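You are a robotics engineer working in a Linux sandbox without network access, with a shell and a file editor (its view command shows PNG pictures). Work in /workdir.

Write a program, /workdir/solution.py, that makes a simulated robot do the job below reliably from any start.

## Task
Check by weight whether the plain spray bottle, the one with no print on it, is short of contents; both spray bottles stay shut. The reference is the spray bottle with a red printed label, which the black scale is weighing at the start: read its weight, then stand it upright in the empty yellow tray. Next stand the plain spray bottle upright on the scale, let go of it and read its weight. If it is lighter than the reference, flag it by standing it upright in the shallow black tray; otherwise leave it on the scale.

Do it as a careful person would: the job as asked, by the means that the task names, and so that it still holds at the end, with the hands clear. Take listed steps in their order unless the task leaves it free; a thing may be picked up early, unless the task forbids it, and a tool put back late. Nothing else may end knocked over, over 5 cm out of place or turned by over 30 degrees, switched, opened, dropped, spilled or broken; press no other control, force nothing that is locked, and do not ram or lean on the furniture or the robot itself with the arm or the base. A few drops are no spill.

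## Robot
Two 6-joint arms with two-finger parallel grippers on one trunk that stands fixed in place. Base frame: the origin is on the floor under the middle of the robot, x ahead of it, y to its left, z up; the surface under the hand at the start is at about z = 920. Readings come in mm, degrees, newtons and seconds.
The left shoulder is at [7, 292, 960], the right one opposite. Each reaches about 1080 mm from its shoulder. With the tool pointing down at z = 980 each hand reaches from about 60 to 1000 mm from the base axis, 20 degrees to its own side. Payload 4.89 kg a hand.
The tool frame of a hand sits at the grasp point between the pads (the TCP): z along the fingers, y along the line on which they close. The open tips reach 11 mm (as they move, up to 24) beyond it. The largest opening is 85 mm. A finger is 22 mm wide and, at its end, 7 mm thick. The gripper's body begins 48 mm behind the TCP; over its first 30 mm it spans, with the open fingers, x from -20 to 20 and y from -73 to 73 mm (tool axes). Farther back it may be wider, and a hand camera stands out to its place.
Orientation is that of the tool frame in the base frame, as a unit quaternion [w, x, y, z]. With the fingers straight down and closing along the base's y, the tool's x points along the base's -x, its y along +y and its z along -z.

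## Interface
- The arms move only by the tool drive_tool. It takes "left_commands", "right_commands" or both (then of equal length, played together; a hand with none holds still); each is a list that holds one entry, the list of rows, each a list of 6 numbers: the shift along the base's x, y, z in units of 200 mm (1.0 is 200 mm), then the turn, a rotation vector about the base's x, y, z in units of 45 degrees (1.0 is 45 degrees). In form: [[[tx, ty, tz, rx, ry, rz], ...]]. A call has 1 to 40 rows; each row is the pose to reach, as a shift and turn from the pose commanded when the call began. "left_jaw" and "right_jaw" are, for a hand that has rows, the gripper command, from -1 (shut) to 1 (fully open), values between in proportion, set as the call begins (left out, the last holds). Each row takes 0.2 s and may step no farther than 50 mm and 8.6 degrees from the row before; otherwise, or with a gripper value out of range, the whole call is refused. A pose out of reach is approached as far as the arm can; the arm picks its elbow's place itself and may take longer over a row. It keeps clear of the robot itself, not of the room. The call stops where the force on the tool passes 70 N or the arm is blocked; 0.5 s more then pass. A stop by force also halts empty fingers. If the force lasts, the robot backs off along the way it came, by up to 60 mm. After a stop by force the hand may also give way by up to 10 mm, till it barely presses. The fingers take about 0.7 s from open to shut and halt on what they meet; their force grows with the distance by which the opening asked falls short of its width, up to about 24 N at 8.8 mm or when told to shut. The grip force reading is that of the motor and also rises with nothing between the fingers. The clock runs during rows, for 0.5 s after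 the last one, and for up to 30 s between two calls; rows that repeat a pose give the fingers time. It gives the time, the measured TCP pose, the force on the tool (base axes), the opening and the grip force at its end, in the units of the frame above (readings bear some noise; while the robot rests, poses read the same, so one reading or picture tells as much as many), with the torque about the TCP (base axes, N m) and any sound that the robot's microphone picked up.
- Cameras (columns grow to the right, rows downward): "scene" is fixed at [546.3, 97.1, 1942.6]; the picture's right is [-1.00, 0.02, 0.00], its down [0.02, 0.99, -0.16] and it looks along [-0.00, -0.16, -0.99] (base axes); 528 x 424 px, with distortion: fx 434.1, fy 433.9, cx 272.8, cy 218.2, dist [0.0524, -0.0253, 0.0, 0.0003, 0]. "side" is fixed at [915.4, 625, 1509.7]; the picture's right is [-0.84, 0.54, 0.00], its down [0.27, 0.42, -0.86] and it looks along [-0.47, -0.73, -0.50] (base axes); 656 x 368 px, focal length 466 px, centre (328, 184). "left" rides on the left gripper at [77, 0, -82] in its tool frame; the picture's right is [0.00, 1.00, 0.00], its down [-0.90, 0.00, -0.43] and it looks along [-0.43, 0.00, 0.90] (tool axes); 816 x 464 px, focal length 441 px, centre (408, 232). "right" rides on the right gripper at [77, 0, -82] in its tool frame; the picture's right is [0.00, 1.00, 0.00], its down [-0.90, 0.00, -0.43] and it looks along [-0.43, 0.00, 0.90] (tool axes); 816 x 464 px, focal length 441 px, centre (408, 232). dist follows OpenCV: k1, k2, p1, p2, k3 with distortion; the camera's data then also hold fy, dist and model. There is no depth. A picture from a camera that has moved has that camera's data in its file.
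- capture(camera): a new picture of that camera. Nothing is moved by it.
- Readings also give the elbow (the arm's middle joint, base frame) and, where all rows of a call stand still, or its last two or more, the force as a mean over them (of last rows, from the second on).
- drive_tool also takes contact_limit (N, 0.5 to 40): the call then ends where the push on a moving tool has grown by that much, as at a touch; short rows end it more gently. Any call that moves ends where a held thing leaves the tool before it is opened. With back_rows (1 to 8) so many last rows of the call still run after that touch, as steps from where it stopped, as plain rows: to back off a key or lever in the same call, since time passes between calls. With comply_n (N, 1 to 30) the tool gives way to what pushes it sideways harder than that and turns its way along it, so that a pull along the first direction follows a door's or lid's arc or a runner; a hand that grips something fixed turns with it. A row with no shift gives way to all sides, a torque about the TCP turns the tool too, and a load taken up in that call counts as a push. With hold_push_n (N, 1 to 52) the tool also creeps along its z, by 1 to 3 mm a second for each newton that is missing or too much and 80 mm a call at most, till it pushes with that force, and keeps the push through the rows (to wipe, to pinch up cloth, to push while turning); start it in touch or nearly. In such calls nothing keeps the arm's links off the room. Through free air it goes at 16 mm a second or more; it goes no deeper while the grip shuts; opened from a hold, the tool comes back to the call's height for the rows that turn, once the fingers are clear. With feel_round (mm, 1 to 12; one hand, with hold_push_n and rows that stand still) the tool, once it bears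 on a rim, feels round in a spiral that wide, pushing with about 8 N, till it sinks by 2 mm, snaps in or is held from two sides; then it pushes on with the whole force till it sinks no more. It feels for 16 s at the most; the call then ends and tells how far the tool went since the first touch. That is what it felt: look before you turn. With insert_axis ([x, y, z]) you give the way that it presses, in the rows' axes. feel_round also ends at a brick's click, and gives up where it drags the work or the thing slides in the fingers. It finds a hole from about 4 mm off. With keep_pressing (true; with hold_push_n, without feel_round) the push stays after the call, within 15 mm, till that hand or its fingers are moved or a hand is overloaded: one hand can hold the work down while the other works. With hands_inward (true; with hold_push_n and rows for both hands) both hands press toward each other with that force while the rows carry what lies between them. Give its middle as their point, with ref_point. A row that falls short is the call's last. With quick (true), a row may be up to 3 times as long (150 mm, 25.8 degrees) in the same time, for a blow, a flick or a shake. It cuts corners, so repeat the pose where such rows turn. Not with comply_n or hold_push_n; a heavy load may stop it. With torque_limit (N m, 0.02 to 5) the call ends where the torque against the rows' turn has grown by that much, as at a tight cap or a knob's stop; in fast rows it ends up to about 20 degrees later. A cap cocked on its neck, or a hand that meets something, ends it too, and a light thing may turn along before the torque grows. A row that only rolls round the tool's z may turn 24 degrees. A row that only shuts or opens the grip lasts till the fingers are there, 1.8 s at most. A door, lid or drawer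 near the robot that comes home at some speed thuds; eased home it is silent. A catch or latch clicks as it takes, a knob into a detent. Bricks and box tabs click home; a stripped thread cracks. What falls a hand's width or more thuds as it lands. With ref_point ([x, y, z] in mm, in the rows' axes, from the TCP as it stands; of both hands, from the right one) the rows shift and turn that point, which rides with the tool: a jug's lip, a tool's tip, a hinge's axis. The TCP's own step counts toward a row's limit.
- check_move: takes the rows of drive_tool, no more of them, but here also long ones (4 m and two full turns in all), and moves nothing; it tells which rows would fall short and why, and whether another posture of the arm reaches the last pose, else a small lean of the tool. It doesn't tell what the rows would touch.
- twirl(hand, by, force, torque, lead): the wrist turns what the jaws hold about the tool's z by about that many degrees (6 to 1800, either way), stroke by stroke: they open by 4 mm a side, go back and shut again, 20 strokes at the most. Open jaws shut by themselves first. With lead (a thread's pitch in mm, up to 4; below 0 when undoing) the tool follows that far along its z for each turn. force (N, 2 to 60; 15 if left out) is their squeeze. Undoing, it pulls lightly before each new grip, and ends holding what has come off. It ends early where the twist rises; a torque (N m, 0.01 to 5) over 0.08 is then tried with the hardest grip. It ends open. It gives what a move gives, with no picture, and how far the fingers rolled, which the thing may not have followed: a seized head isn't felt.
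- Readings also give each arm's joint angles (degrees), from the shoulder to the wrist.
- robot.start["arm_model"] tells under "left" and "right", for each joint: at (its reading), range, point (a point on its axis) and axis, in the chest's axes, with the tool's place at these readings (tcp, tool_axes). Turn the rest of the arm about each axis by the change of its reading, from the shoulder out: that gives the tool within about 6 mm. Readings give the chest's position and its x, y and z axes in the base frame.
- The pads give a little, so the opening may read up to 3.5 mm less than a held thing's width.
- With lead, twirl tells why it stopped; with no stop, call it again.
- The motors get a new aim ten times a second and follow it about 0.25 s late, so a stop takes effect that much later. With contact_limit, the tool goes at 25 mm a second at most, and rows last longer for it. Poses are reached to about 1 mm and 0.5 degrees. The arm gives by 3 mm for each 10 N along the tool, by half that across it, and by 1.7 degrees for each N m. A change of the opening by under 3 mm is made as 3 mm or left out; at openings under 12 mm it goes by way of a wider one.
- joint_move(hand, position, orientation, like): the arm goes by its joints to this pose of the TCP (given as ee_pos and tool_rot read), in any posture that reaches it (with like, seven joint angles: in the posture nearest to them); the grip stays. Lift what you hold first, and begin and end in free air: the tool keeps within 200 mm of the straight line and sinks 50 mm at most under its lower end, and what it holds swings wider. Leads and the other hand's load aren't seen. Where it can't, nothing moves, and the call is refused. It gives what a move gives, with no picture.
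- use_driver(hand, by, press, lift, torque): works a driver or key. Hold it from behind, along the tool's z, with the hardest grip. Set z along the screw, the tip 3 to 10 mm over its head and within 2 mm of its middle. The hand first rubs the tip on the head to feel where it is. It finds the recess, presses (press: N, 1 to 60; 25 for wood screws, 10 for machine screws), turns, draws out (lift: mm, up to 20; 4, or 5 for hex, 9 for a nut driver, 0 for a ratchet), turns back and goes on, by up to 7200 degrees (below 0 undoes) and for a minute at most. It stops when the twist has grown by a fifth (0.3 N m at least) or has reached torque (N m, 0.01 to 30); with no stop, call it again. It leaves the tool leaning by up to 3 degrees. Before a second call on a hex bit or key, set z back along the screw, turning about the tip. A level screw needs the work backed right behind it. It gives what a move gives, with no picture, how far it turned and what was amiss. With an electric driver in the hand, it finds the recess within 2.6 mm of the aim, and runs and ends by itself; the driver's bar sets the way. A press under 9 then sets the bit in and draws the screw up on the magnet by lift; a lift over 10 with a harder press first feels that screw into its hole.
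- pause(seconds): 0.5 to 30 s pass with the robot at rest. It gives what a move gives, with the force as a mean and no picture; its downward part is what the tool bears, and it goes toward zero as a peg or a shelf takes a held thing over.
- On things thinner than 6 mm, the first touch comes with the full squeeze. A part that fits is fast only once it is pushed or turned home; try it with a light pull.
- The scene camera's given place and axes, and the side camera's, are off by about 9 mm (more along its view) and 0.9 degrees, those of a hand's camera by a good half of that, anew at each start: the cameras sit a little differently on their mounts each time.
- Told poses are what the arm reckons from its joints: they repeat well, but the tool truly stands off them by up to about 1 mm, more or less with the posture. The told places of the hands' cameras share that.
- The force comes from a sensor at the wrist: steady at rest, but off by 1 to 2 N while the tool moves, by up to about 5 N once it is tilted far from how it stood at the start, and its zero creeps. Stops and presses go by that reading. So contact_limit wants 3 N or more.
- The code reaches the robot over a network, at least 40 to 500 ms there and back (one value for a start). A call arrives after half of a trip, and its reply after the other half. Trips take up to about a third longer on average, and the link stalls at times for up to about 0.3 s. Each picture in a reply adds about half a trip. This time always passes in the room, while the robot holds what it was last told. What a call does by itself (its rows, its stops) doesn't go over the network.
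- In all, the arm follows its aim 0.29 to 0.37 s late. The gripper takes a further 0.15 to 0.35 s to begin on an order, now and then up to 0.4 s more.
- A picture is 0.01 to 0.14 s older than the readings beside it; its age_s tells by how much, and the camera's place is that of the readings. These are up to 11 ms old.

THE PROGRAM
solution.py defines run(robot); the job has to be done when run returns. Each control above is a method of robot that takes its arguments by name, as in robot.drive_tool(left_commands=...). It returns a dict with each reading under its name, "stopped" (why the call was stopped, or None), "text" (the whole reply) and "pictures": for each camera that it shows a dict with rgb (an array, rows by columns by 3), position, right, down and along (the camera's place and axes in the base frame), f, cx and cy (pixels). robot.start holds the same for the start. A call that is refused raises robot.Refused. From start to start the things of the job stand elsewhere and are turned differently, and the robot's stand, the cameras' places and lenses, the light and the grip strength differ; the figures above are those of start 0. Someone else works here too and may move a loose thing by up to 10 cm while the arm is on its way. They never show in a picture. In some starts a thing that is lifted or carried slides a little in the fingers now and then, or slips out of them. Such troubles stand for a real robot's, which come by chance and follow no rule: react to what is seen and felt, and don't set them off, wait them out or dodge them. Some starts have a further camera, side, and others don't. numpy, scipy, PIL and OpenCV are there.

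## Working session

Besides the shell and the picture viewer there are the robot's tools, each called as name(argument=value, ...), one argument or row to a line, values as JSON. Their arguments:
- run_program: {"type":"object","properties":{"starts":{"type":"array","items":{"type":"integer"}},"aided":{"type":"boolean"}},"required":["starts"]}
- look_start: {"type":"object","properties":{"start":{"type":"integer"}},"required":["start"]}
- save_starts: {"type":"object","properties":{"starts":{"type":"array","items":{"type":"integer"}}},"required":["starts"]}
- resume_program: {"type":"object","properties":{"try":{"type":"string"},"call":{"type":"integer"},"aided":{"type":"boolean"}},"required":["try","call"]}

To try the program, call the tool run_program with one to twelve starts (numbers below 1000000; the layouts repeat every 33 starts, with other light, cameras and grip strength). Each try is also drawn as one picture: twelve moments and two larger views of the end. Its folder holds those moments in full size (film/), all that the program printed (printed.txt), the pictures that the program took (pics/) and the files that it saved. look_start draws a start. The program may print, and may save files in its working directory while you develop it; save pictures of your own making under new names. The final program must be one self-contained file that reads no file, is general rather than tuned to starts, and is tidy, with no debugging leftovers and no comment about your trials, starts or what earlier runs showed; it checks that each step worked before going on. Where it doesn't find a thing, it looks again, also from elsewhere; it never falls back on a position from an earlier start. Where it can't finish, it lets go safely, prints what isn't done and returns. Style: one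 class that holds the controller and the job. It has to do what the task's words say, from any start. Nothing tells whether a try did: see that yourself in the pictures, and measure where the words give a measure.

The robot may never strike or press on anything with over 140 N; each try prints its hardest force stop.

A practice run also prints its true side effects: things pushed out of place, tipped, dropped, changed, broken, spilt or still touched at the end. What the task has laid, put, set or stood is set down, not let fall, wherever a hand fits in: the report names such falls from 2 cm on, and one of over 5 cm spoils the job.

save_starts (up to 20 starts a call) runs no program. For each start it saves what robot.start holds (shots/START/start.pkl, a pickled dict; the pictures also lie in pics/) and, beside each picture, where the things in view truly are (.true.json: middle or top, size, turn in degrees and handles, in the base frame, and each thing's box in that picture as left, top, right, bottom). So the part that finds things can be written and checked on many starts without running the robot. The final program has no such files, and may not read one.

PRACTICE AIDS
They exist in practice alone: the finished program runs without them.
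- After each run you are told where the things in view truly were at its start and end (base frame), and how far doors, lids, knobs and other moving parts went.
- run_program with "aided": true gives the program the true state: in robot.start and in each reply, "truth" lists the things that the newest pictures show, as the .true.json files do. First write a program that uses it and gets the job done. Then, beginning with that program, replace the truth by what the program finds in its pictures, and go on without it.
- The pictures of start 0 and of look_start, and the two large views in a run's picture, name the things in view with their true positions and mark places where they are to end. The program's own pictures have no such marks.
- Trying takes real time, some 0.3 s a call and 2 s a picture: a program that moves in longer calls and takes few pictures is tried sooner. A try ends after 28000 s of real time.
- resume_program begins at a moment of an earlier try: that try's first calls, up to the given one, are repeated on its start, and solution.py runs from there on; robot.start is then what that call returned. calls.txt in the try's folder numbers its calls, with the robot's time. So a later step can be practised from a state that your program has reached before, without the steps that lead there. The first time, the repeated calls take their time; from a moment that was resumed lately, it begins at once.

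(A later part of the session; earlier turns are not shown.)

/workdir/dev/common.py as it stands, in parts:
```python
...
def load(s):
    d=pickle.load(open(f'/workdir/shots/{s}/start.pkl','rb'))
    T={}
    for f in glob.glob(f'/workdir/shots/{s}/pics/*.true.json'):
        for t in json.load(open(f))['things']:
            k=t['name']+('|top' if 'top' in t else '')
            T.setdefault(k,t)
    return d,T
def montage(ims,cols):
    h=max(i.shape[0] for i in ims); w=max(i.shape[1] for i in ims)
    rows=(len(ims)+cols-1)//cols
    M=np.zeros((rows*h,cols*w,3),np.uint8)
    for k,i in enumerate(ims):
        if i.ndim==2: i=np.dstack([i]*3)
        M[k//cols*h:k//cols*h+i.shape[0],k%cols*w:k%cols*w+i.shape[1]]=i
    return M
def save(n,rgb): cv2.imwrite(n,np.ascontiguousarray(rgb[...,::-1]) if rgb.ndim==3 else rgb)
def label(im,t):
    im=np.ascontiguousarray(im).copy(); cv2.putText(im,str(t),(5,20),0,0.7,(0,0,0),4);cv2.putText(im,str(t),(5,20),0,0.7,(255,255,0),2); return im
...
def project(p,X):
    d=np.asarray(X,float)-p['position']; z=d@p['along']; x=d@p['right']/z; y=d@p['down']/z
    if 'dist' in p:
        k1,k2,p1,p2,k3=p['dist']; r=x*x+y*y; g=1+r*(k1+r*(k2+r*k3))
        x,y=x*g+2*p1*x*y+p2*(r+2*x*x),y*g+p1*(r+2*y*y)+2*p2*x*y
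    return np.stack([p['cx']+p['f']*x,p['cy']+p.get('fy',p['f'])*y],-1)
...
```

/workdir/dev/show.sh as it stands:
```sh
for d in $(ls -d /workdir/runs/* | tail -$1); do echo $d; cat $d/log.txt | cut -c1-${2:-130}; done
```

run_program(
  starts=[33,0],
  aided=true,
)

```text
start 33: the program ran to its end; ended at 126 s after 90 calls; force stops 0; side effects: none; picture: runs/007_start33/film.png
truly, at the start (base frame, mm): labelled spray bottle middle [557.0, -275.0, 1049.0], turned -92.0 degrees; finished parts tray top [532.0, 198.0, 925.0], turned 64.0 degrees; plain spray bottle middle [783.0, -84.0, 1034.0], turned -98.0 degrees; bench scale pan top [558.0, -280.0, 939.0], turned -90.0 degrees; draining tray top [553.0, -72.0, 925.0], turned -96.0 degrees; spray head middle [557.0, -252.0, 1083.0], turned -92.0 degrees; labelled spray bottle trigger middle [558.0, -228.0, 1184.0], turned to -0.0 degrees (shut 0.0, open 20.0); bench scale tare button middle [454.0, -334.0, 941.0], slid to -0.0 (shut 0.0, open 2.0); stained paper towel middle [550.0, 113.0, 923.0], its own corners [[421.0, 258.0, 923.0], [410.0, -21.0, 923.0], [679.0, -31.0, 923.0], [688.0, 249.0, 923.0]], 100% lying open; finished parts tray middle [532.0, 198.0, 933.0], turned 64.0 degrees; bench scale middle [540.0, -280.0, 930.0], turned -90.0 degrees; silicone mat middle [568.0, 153.0, 921.0], its own corners [[420.0, 393.0, 921.0], [404.0, -76.0, 921.0], [716.0, -87.0, 921.0], [732.0, 382.0, 921.0]], 100% lying open; draining tray middle [553.0, -72.0, 932.0], turned -96.0 degrees; long paper towel middle [570.0, -331.0, 923.0], its own corners [[438.0, -94.0, 923.0], [418.0, -557.0, 923.0], [703.0, -568.0, 923.0], [722.0, -106.0, 923.0]], 100% lying open; silicone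 mat middle [566.0, -334.0, 921.0], its own corners [[421.0, -79.0, 921.0], [403.0, -577.0, 921.0], [711.0, -587.0, 921.0], [728.0, -91.0, 921.0]], 100% lying open; plain spray bottle trigger middle [789.0, -40.0, 1169.0], turned to -0.0 degrees (shut 0.0, open 20.0)
truly, at the end (base frame, mm): labelled spray bottle middle [561.0, -275.0, 1049.0], turned -87.0 degrees; finished parts tray top [532.0, 198.0, 925.0], turned 64.0 degrees; plain spray bottle middle [783.0, -84.0, 1034.0], turned -98.0 degrees; bench scale pan top [558.0, -279.0, 939.0], turned -90.0 degrees; draining tray top [553.0, -72.0, 925.0], turned -96.0 degrees; spray head middle [560.0, -252.0, 1083.0], turned -87.0 degrees; labelled spray bottle trigger middle [559.0, -228.0, 1184.0], turned to -0.0 degrees (shut 0.0, open 20.0); bench scale tare button middle [454.0, -334.0, 941.0], slid to -0.0 (shut 0.0, open 2.0); bench scale middle [540.0, -279.0, 930.0], turned -90.0 degrees; long paper towel middle [570.0, -331.0, 923.0], its own corners [[438.0, -94.0, 923.0], [418.0, -557.0, 923.0], [703.0, -568.0, 923.0], [722.0, -106.0, 923.0]], 100% lying open; silicone mat middle [566.0, -334.0, 921.0], its own corners [[421.0, -79.0, 921.0], [403.0, -577.0, 921.0], [711.0, -587.0, 921.0], [728.0, -91.0, 921.0]], 100% lying open; draining tray middle [553.0, -72.0, 932.0], turned -96.0 degrees; wrapped printer print key middle [723.0, -384.0, 993.0], slid to -0.0 (shut 0.0, open 2.0); wrapped printer arm key middle [726.0, -405.0, 993.0], slid to -0.0 (shut 0.0, open 2.0); wrapped printer confirm key middle [728.0, -425.0, 993.0], slid to -0.0 (shut 0.0, open 2.0); creased paper towel middle [574.0, -510.0, 928.0], its own corners [[466.0, -449.0, 923.0], [533.0, -629.0, 929.0], [682.0, -570.0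, 923.0], [615.0, -392.0, 931.0]], 96% lying open
truly, parts that move: labelled spray bottle trigger turns from 0 (shut) to 20 (open) degrees: -0 at the start, -0 to -0 on the way, -0 at the end; bench scale tare button slides from 0 (shut) to 2 (open) mm: -0 at the start, -0 to -0 on the way, -0 at the end; plain spray bottle trigger turns from 0 (shut) to 20 (open) degrees: -0 at the start, -0 to -0 on the way, -0 at the end; wrapped printer hood turns from 0 (shut) to 84 (open) degrees: -0 at the start, -0 to -0 on the way, -0 at the end; wrapped printer print key slides from 0 (shut) to 2 (open) mm: -0 at the start, -0 to -0 on the way, -0 at the end; wrapped printer arm key slides from 0 (shut) to 2 (open) mm: -0 at the start, -0 to -0 on the way, -0 at the end; wrapped printer confirm key slides from 0 (shut) to 2 (open) mm: -0 at the start, -0 to -0 on the way, -0 at the end

start 0: the program ran to its end; ended at 142 s after 90 calls; force stops 0; side effects: none; picture: runs/007_start0/film.png
truly, at the start (base frame, mm): labelled spray bottle middle [557.0, -275.0, 1049.0], turned -92.0 degrees; finished parts tray top [532.0, 198.0, 925.0], turned 64.0 degrees; plain spray bottle middle [783.0, -84.0, 1034.0], turned -98.0 degrees; bench scale pan top [558.0, -280.0, 939.0], turned -90.0 degrees; draining tray top [553.0, -72.0, 925.0], turned -96.0 degrees; spray head middle [557.0, -252.0, 1083.0], turned -92.0 degrees; labelled spray bottle trigger middle [558.0, -228.0, 1184.0], turned to -0.0 degrees (shut 0.0, open 20.0); stained paper towel middle [550.0, 113.0, 923.0], its own corners [[421.0, 258.0, 923.0], [410.0, -21.0, 923.0], [679.0, -31.0, 923.0], [688.0, 249.0, 923.0]], 100% lying open; finished parts tray middle [532.0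, 198.0, 933.0], turned 64.0 degrees; silicone mat middle [568.0, 153.0, 921.0], its own corners [[420.0, 393.0, 921.0], [404.0, -76.0, 921.0], [716.0, -87.0, 921.0], [732.0, 382.0, 921.0]], 100% lying open; bench scale tare button middle [454.0, -334.0, 941.0], slid to -0.0 (shut 0.0, open 2.0); bench scale middle [540.0, -280.0, 930.0], turned -90.0 degrees; draining tray middle [553.0, -72.0, 932.0], turned -96.0 degrees; long paper towel middle [570.0, -331.0, 923.0], its own corners [[438.0, -94.0, 923.0], [418.0, -557.0, 923.0], [703.0, -568.0, 923.0], [722.0, -106.0, 923.0]], 100% lying open; silicone mat middle [566.0, -334.0, 921.0], its own corners [[421.0, -79.0, 921.0], [403.0, -577.0, 921.0], [711.0, -587.0, 921.0], [728.0, -91.0, 921.0]], 100% lying open; wrapped printer print key middle [723.0, -384.0, 993.0], slid to -0.0 (shut 0.0, open 2.0)
truly, at the end (base frame, mm): labelled spray bottle middle [561.0, -279.0, 1049.0], turned -87.0 degrees; finished parts tray top [532.0, 198.0, 925.0], turned 64.0 degrees; plain spray bottle middle [783.0, -84.0, 1034.0], turned -98.0 degrees; bench scale pan top [558.0, -279.0, 939.0], turned -90.0 degrees; draining tray top [553.0, -72.0, 925.0], turned -96.0 degrees; spray head middle [560.0, -256.0, 1083.0], turned -87.0 degrees; labelled spray bottle trigger middle [559.0, -232.0, 1184.0], turned to -0.0 degrees (shut 0.0, open 20.0); bench scale middle [540.0, -279.0, 930.0], turned -90.0 degrees; long paper towel middle [570.0, -331.0, 923.0], its own corners [[438.0, -94.0, 923.0], [418.0, -557.0, 923.0], [703.0, -568.0, 923.0], [722.0, -106.0, 923.0]], 100% lying open; silicone mat middle [566.0, -334.0, 921.0], its own corners [[421.0, -79.0, 921.0], [403.0, -577.0, 921.0], [711.0, -587.0, 921.0], [728.0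, -91.0, 921.0]], 100% lying open; wrapped printer print key middle [723.0, -384.0, 993.0], slid to -0.0 (shut 0.0, open 2.0); draining tray middle [553.0, -72.0, 932.0], turned -96.0 degrees; wrapped printer arm key middle [726.0, -405.0, 993.0], slid to -0.0 (shut 0.0, open 2.0); wrapped printer confirm key middle [728.0, -425.0, 993.0], slid to -0.0 (shut 0.0, open 2.0); creased paper towel middle [574.0, -510.0, 928.0], its own corners [[466.0, -449.0, 923.0], [534.0, -629.0, 929.0], [682.0, -570.0, 923.0], [615.0, -392.0, 931.0]], 96% lying open; spray head middle [786.0, -62.0, 1068.0], turned -98.0 degrees
truly, parts that move: labelled spray bottle trigger turns from 0 (shut) to 20 (open) degrees: -0 at the start, -0 to -0 on the way, -0 at the end; bench scale tare button slides from 0 (shut) to 2 (open) mm: -0 at the start, -0 to -0 on the way, -0 at the end; wrapped printer print key slides from 0 (shut) to 2 (open) mm: -0 at the start, -0 to -0 on the way, -0 at the end; wrapped printer hood turns from 0 (shut) to 84 (open) degrees: -0 at the start, -0 to -0 on the way, -0 at the end; wrapped printer arm key slides from 0 (shut) to 2 (open) mm: -0 at the start, -0 to -0 on the way, -0 at the end; wrapped printer confirm key slides from 0 (shut) to 2 (open) mm: -0 at the start, -0 to -0 on the way, -0 at the end; plain spray bottle trigger turns from 0 (shut) to 20 (open) degrees: -0 at the start, -0 to -0 on the way, -0 at the end
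```

```bash
cd /workdir; bash dev/show.sh 2 105 | tr -s ' ' | sed -e 's/None//; s/\.0//g' | awk '/^at/{hold=$0; n=0} {print}' | grep -v -e '^sunk' -e '^open' 
```

```text
/workdir/runs/007_start0
at8 rel [ 1. -0. -108.] yaw -92 tilt 1 foot 938 Fz -0.3 w 54 0.1 
grip rel [ 1. -1. -108.] yaw -92 tilt 1 foot 939 Fz 0.1 w 32.4 24 
lift rel [ 0. -2. -108.] yaw -92 tilt 1 foot 979 Fz -5.5 w 32.4 23.5 
carry rel [ 0. -1. -108.] yaw -87 tilt 0 foot 979 Fz -5.5 w 32.4 23.7 
down rel [ 1. -2. -108.] yaw -87 tilt 0 foot 939 Fz -3.1 w 32.4 23.5 stopped i
loose rel [ 2. 0. -108.] yaw -86 tilt 1 foot 938 Fz 0.3 w 43.6 0.1 
left rel [ 82. -5. -105.] yaw -86 tilt 1 foot 938 Fz -0.1 w 54.3 0.1 
at15 rel [ -0. -0. -108.] yaw -86 tilt 1 foot 938 Fz -0.4 w 54.3 0.2 
grip rel [ -0. -1. -108.] yaw -86 tilt 1 foot 939 Fz 0.3 w 32.8 23.8 
lift rel [ -1. -2. -107.] yaw -86 tilt 1 foot 979 Fz -5.1 w 32.8 23.7 
carry rel [ -0. -2. -107.] yaw -88 tilt 1 foot 979 Fz -4.8 w 32.8 24.2 
down rel [ -1. -2. -108.] yaw -88 tilt 1 foot 939 Fz -4.2 w 32.8 23.3 stopped i
loose rel [ -1. -2. -108.] yaw -88 tilt 1 foot 938 Fz -0.2 w 43.6 0 
left rel [ 80. -10. -106.] yaw -88 tilt 1 foot 938 Fz -0.3 w 54.9 0 
at8 rel [ 0. -0. -108.] yaw -88 tilt 1 foot 938 Fz 0.1 w 54.9 0.1 
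grip rel [ 0. -2. -108.] yaw -88 tilt 1 foot 939 Fz 0 w 32.8 24 
lift rel [ 1. -2. -108.] yaw -88 tilt 1 foot 978 Fz -5.2 w 32.8 23.9 
carry rel [ 1. -3. -108.] yaw -86 tilt 1 foot 978 Fz -4.9 w 32.8 23.9 
down rel [ 0. -2. -108.] yaw -86 tilt 1 foot 939 Fz -3.7 w 32.8 23.4 stopped i
loose rel [ 1. -2. -108.] yaw -86 tilt 1 foot 938 Fz -0.2 w 43.6 0 
left rel [ 80. -10. -106.] yaw -86 tilt 1 foot 938 Fz 0.3 w 54.3 0.1 
at15 rel [ 0. -0. -108.] yaw -86 tilt 1 foot 938 Fz 0.1 w 54.3 0.1 
grip rel [ 0. -1. -108.] yaw -86 tilt 0 foot 939 Fz 0.7 w 32.8 23.9 
lift rel [ -0. -1. -108.] yaw -86 tilt 0 foot 980 Fz -5.6 w 32.8 23.6 
carry rel [ 0. -1. -107.] yaw -87 tilt 0 foot 979 Fz -4.8 w 32.8 23.5 
down rel [ 1. -2. -107.] yaw -87 tilt 0 foot 939 Fz -3.4 w 32.4 24.6 stopped i
loose rel [ 1. 0. -108.] yaw -87 tilt 1 foot 938 Fz -0.2 w 43.6 0 
left rel [ 80. -6. -106.] yaw -87 tilt 1 foot 938 Fz 0 w 54.9 0 
at8 rel [ -0. -1. -108.] yaw -87 tilt 1 foot 938 Fz -0.1 w 54.3 0.1 
grip rel [ 0. -1. -109.] yaw -87 tilt 0 foot 939 Fz 0.8 w 32.8 23.5 
lift rel [ -0. -1. -109.] yaw -87 tilt 1 foot 978 Fz -5.1 w 32.8 23.7 
carry rel [ -0. -1. -108.] yaw -87 tilt 1 foot 978 Fz -5.6 w 32.4 23.5 
down rel [ 0. -1. -108.] yaw -87 tilt 1 foot 939 Fz -3.9 w 32.4 23.7 stopped i
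loose rel [ 0. 0. -109.] yaw -87 tilt 1 foot 938 Fz -0.4 w 43.6 0 
left rel [ 79. -6. -105.] yaw -87 tilt 1 foot 938 Fz -0.4 w 54.3 0.1 
at15 rel [ -0. 0. -108.] yaw -87 tilt 1 foot 938 Fz 0.8 w 54.3 0.1 
grip rel [ -0. -1. -108.] yaw -87 tilt 1 foot 939 Fz 0.6 w 32.8 24 
lift rel [ -0. -2. -108.] yaw -87 tilt 0 foot 980 Fz -4.6 w 32.8 23.4 
carry rel [ -0. -2. -107.] yaw -87 tilt 0 foot 979 Fz -4.9 w 32.4 23.7 
down rel [ -0. -2. -107.] yaw -87 tilt 0 foot 939 Fz -4 w 32.4 24.3 stopped i
loose rel [ -0. 0. -108.] yaw -87 tilt 1 foot 938 Fz -0.5 w 43.6 0 
left rel [ 80. -7. -106.] yaw -87 tilt 1 foot 938 Fz 0.2 w 54.3 0 
/workdir/runs/007_start33
at8 rel [ 0. 0. -107.] yaw -92 tilt 1 foot 938 Fz -0.3 w 53.9 0 
grip rel [ 0. -1. -107.] yaw -92 tilt 1 foot 938 Fz -0.4 w 32.5 19 
lift rel [ -0. -1. -107.] yaw -92 tilt 1 foot 979 Fz -5.5 w 32.5 19.7 
carry rel [ 1. 0. -108.] yaw -87 tilt 1 foot 979 Fz -5.4 w 32.5 20.1 
down rel [ 1. -0. -108.] yaw -87 tilt 1 foot 939 Fz -3.3 w 32.5 19.5 stopped i
loose rel [ 1. 1. -108.] yaw -87 tilt 1 foot 938 Fz -0.3 w 42.9 0.1 
left rel [ 81. -6. -106.] yaw -87 tilt 1 foot 938 Fz 0 w 54.8 0 
at15 rel [ 0. -0. -108.] yaw -87 tilt 1 foot 938 Fz 0 w 54.8 0.2 
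grip rel [ 0. -2. -108.] yaw -87 tilt 1 foot 938 Fz 0.2 w 32.8 20 
lift rel [ 1. -1. -108.] yaw -87 tilt 1 foot 979 Fz -5.6 w 32.8 20.5 
carry rel [ 1. -1. -108.] yaw -87 tilt 1 foot 978 Fz -5.2 w 32.8 20.3 
down rel [ 1. -1. -108.] yaw -87 tilt 1 foot 939 Fz -2.6 w 32.8 19.4 stopped i
loose rel [ 1. 0. -108.] yaw -87 tilt 1 foot 938 Fz -0.1 w 42.9 0 
left rel [ 81. -7. -106.] yaw -87 tilt 1 foot 938 Fz 0 w 53.6 0 
at8 rel [ 0. -0. -108.] yaw -87 tilt 1 foot 938 Fz -0.8 w 53.6 0 
grip rel [ 0. -0. -108.] yaw -87 tilt 1 foot 938 Fz -0.6 w 32.8 19.9 
lift rel [ -0. -1. -109.] yaw -87 tilt 1 foot 978 Fz -5.1 w 32.8 19.7 
carry rel [ 1. -1. -108.] yaw -87 tilt 1 foot 978 Fz -5.3 w 32.8 19.8 
down rel [ 0. -1. -109.] yaw -87 tilt 1 foot 938 Fz -3.4 w 32.8 20 stopped i
loose rel [ 0. -2. -109.] yaw -87 tilt 1 foot 938 Fz -0.1 w 42.9 0 
left rel [ 79. -9. -106.] yaw -87 tilt 1 foot 938 Fz -0.6 w 53.6 0 
at15 rel [ 1. 0. -108.] yaw -87 tilt 1 foot 938 Fz -0.4 w 53.6 0 
grip rel [ 2. -0. -108.] yaw -87 tilt 1 foot 939 Fz 1.3 w 32.8 19.8 
lift rel [ 1. -1. -108.] yaw -87 tilt 1 foot 978 Fz -5.6 w 32.5 19.7 
carry rel [ 2. 0. -108.] yaw -87 tilt 0 foot 978 Fz -4.7 w 32.5 20.2 
down rel [ 2. -0. -109.] yaw -87 tilt 1 foot 939 Fz -2.6 w 32.5 19.4 stopped i
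loose rel [ 1. 1. -109.] yaw -87 tilt 1 foot 938 Fz 0.2 w 42.9 0.1 
left rel [ 81. -6. -105.] yaw -87 tilt 1 foot 938 Fz 0.1 w 53.6 0 
at8 rel [ 0. 0. -108.] yaw -87 tilt 1 foot 938 Fz -0.3 w 53.6 0.1 
grip rel [ 0. -0. -108.] yaw -87 tilt 1 foot 939 Fz 0.9 w 32.8 20.1 
lift rel [ 1. -1. -108.] yaw -87 tilt 1 foot 979 Fz -6.3 w 32.8 19.7 
carry rel [ 1. -0. -109.] yaw -87 tilt 1 foot 978 Fz -5.7 w 32.5 19.6 
down rel [ 1. 0. -109.] yaw -87 tilt 1 foot 939 Fz -3.6 w 32.5 19.6 stopped i
loose rel [ 1. 1. -109.] yaw -87 tilt 1 foot 938 Fz 0.2 w 42.9 0.1 
left rel [ 80. -6. -105.] yaw -87 tilt 1 foot 938 Fz -0.2 w 53.6 0.2 
at15 rel [ -0. -0. -108.] yaw -87 tilt 1 foot 938 Fz 0.1 w 53.6 0.1 
grip rel [ -0. -1. -108.] yaw -87 tilt 1 foot 938 Fz 0.5 w 32.8 19.5 
lift rel [ 1. -1. -108.] yaw -87 tilt 1 foot 978 Fz -5.9 w 32.8 19.7 
carry rel [ -0. -1. -108.] yaw -87 tilt 1 foot 978 Fz -5 w 32.8 19.8 
down rel [ 0. -1. -108.] yaw -87 tilt 1 foot 938 Fz -3.1 w 32.8 19.3 stopped i
loose rel [ 0. -1. -109.] yaw -87 tilt 1 foot 938 Fz -0.2 w 42.9 0 
left rel [ 79. -8. -106.] yaw -87 tilt 1 foot 938 Fz -0.6 w 53.6 0.2 
```

```bash
cd /workdir/dev; python3 -c "
from common import *
fs=sorted(glob.glob('../runs/007_start33/pics/*right.png'))[1:10]
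fs=[fs[i] for i in (0,2,3,5,6,8)]
save('m0.png',montage([cv2.resize(label(cv2.imread(f)[::-1,::-1,::-1],f[-14:]),None,fx=.7,fy=.7,interpolation=cv2.INTER_AREA) for f in fs],3))
ims=[]
for s in range(40):
    d,T=load(s)
    ims.append(label(cv2.resize(d['pictures']['left']['rgb'],None,fx=.28,fy=.28,interpolation=cv2.INTER_AREA),s))
save('m1.png',montage(ims,7))
"
```

```text
(no output)
```

View /workdir/dev/m0.png

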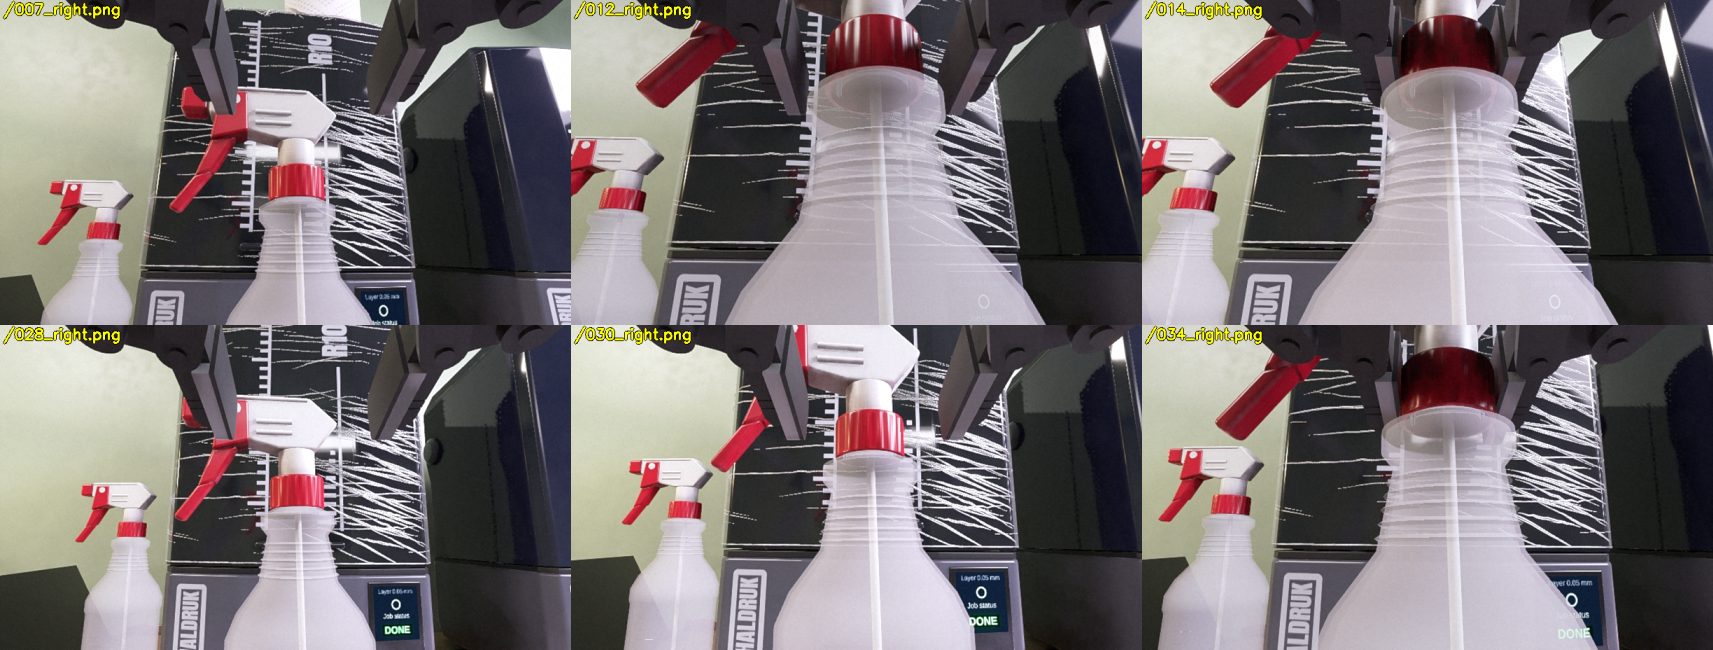

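View /workdir/dev/m1.png

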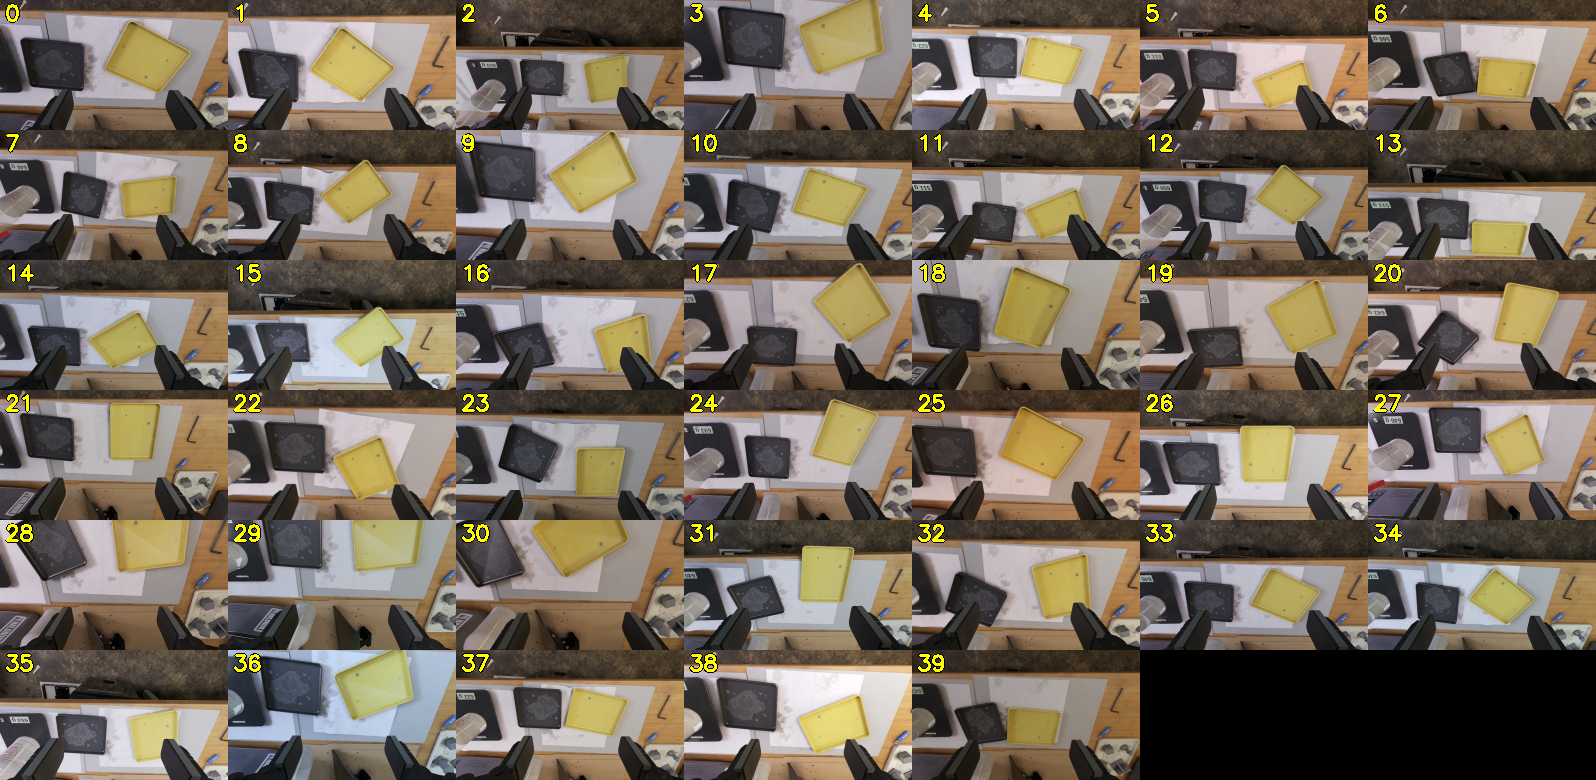

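save_starts(
  starts=[40,41,42,43,44,45,46,47,48,49,50,51,52,53,54,55,56,57,58,59],
)

```text
shots/40: start.pkl, pics/000_scene.true.json, pics/000_right.true.json, pics/000_left.true.json, pics/000_side.true.json
shots/41: start.pkl, pics/000_scene.true.json, pics/000_right.true.json, pics/000_left.true.json, pics/000_side.true.json
shots/42: start.pkl, pics/000_scene.true.json, pics/000_right.true.json, pics/000_left.true.json, pics/000_side.true.json
shots/43: start.pkl, pics/000_scene.true.json, pics/000_right.true.json, pics/000_left.true.json, pics/000_side.true.json
shots/44: start.pkl, pics/000_scene.true.json, pics/000_right.true.json, pics/000_left.true.json, pics/000_side.true.json
shots/45: start.pkl, pics/000_scene.true.json, pics/000_right.true.json, pics/000_left.true.json, pics/000_side.true.json
shots/46: start.pkl, pics/000_scene.true.json, pics/000_right.true.json, pics/000_left.true.json, pics/000_side.true.json
shots/47: start.pkl, pics/000_scene.true.json, pics/000_right.true.json, pics/000_left.true.json, pics/000_side.true.json
shots/48: start.pkl, pics/000_scene.true.json, pics/000_right.true.json, pics/000_left.true.json, pics/000_side.true.json
shots/49: start.pkl, pics/000_scene.true.json, pics/000_right.true.json, pics/000_left.true.json, pics/000_side.true.json
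shots/50: start.pkl, pics/000_scene.true.json, pics/000_right.true.json, pics/000_left.true.json, pics/000_side.true.json
shots/51: start.pkl, pics/000_scene.true.json, pics/000_right.true.json, pics/000_left.true.json, pics/000_side.true.json
shots/52: start.pkl, pics/000_scene.true.json, pics/000_right.true.json, pics/000_left.true.json, pics/000_side.true.json
shots/53: start.pkl, pics/000_scene.true.json, pics/000_right.true.json, pics/000_left.true.json, pics/000_side.true.json
shots/54: start.pkl, pics/000_scene.true.json, pics/000_right.true.json, pics/000_left.true.json, pics/000_side.true.json
shots/55: start.pkl, pics/000_scene.true.json, pics/000_right.true.json, pics/000_left.true.json, pics/000_side.true.json
shots/56: start.pkl, pics/000_scene.true.json, pics/000_right.true.json, pics/000_left.true.json, pics/000_side.true.json
start 57: the simulator could not run this start; take another
shots/58: start.pkl, pics/000_scene.true.json, pics/000_right.true.json, pics/000_left.true.json, pics/000_side.true.json
shots/59: start.pkl, pics/000_scene.true.json, pics/000_right.true.json, pics/000_left.true.json, pics/000_side.true.json
```

```bash
cd /workdir/dev; cat > cal.py <<'E'
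from common import *
from scipy.spatial.transform import Rotation as Rot
from scipy import ndimage, optimize
def toolcam(d,h):
    p=dict(d['pictures'][h]); R=Rot.from_quat(d[h+'_tool_rot'],scalar_first=True).as_matrix(); t=np.array(d[h+'_ee_pos'])
    p['position']=R.T@(p['position']-t)
    for k in ('right','down','along'): p[k]=R.T@p[k]
    return p
if __name__=='__main__':
    A=[]
    for s in range(60):
        d,T=load(s)
        for h in ('left','right'):
            p=toolcam(d,h); A.append(np.r_[p['position'],p['along'],p['right'],p['f']])
    A=np.array(A); print(A.mean(0).round(3)); print(A.std(0).round(3))
    ims=[]
    for s,h in ((0,'left'),(33,'right'),(21,'left')):
        d,T=load(s); p=toolcam(d,h)
        im=cv2.resize(((p['rgb']/255.)**.6*255).astype(np.uint8),None,fx=3,fy=3,interpolation=cv2.INTER_CUBIC)
        for sg in (-1,1):
            for y in (42.6,49.6):
                q=project(p,[[11,sg*y,11],[-11,sg*y,11],[-11,sg*y,-26],[11,sg*y,-26]])*3+1
                cv2.polylines(im,[q.astype(np.int32)],True,(0,255,0) if y<45 else (255,0,0),1)
        ims.append(np.hstack([im[870:,300:900],im[870:,1550:2150]]))
    save('m0.png',np.vstack([i[:450] for i in ims]))
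E
python3 cal.py
```

```text
Traceback (most recent call last):
  File "/workdir/dev/cal.py", line 12, in <module>
    d,T=load(s)
        ~~~~^^^
  File "/workdir/dev/common.py", line 3, in load
    d=pickle.load(open(f'/workdir/shots/{s}/start.pkl','rb'))
                  ~~~~^^^^^^^^^^^^^^^^^^^^^^^^^^^^^^^^^^^^^^
FileNotFoundError: [Errno 2] No such file or directory: '/workdir/shots/57/start.pkl'
```

View /workdir/dev/m0.png

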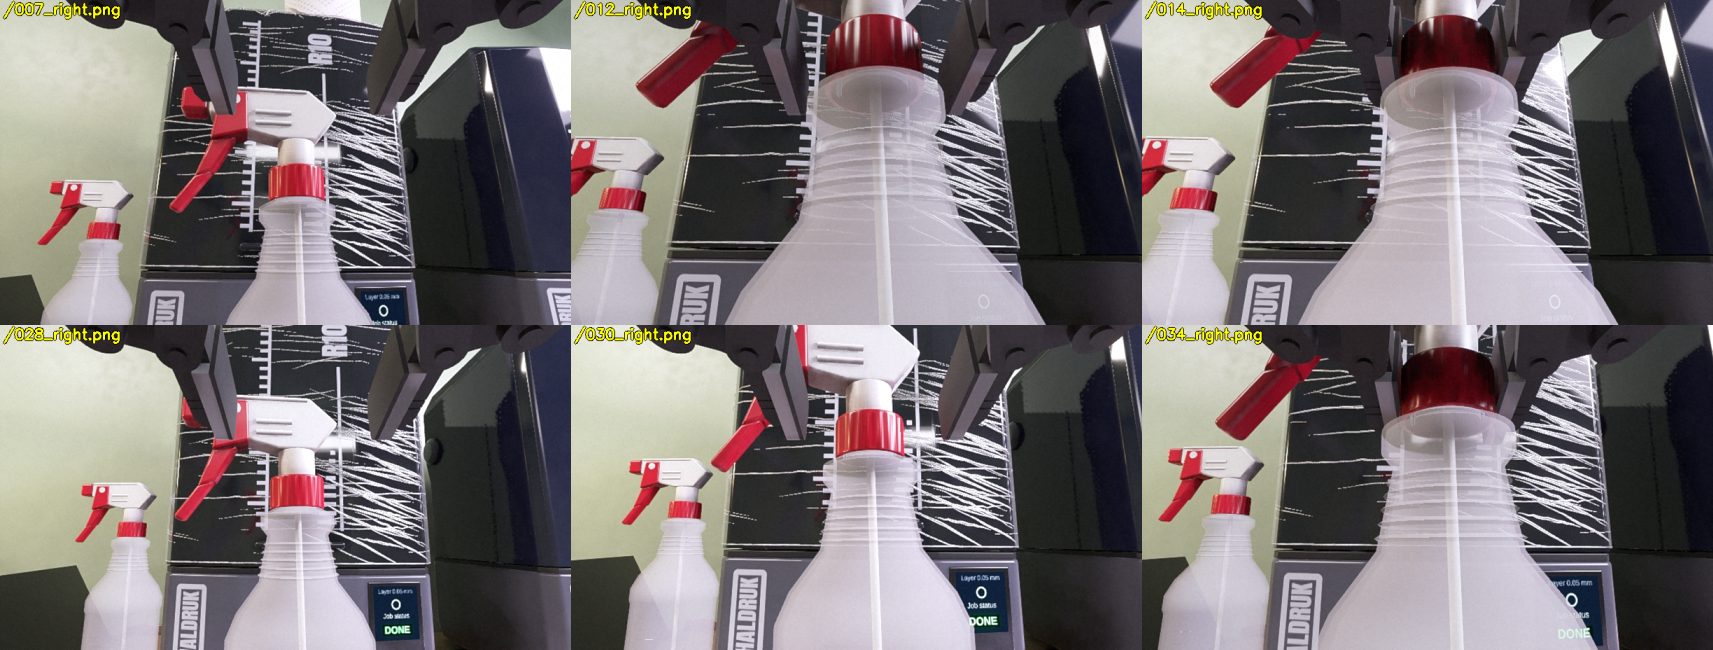

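```bash
cd /workdir/dev; echo "STARTS=sorted(int(os.path.basename(os.path.dirname(f))) for f in glob.glob('/workdir/shots/*/start.pkl'))" >> common.py; sed -i 's/for s in range(60)/for s in STARTS/' cal.py; python3 cal.py
```

```text
[ 7.6988e+01 -8.6000e-02 -8.0574e+01 -4.3000e-01 -0.0000e+00  9.0300e-01
 -0.0000e+00  1.0000e+00  0.0000e+00  4.4060e+02]
[0.713 0.612 0.59  0.001 0.001 0.    0.001 0.    0.001 0.   ]
```

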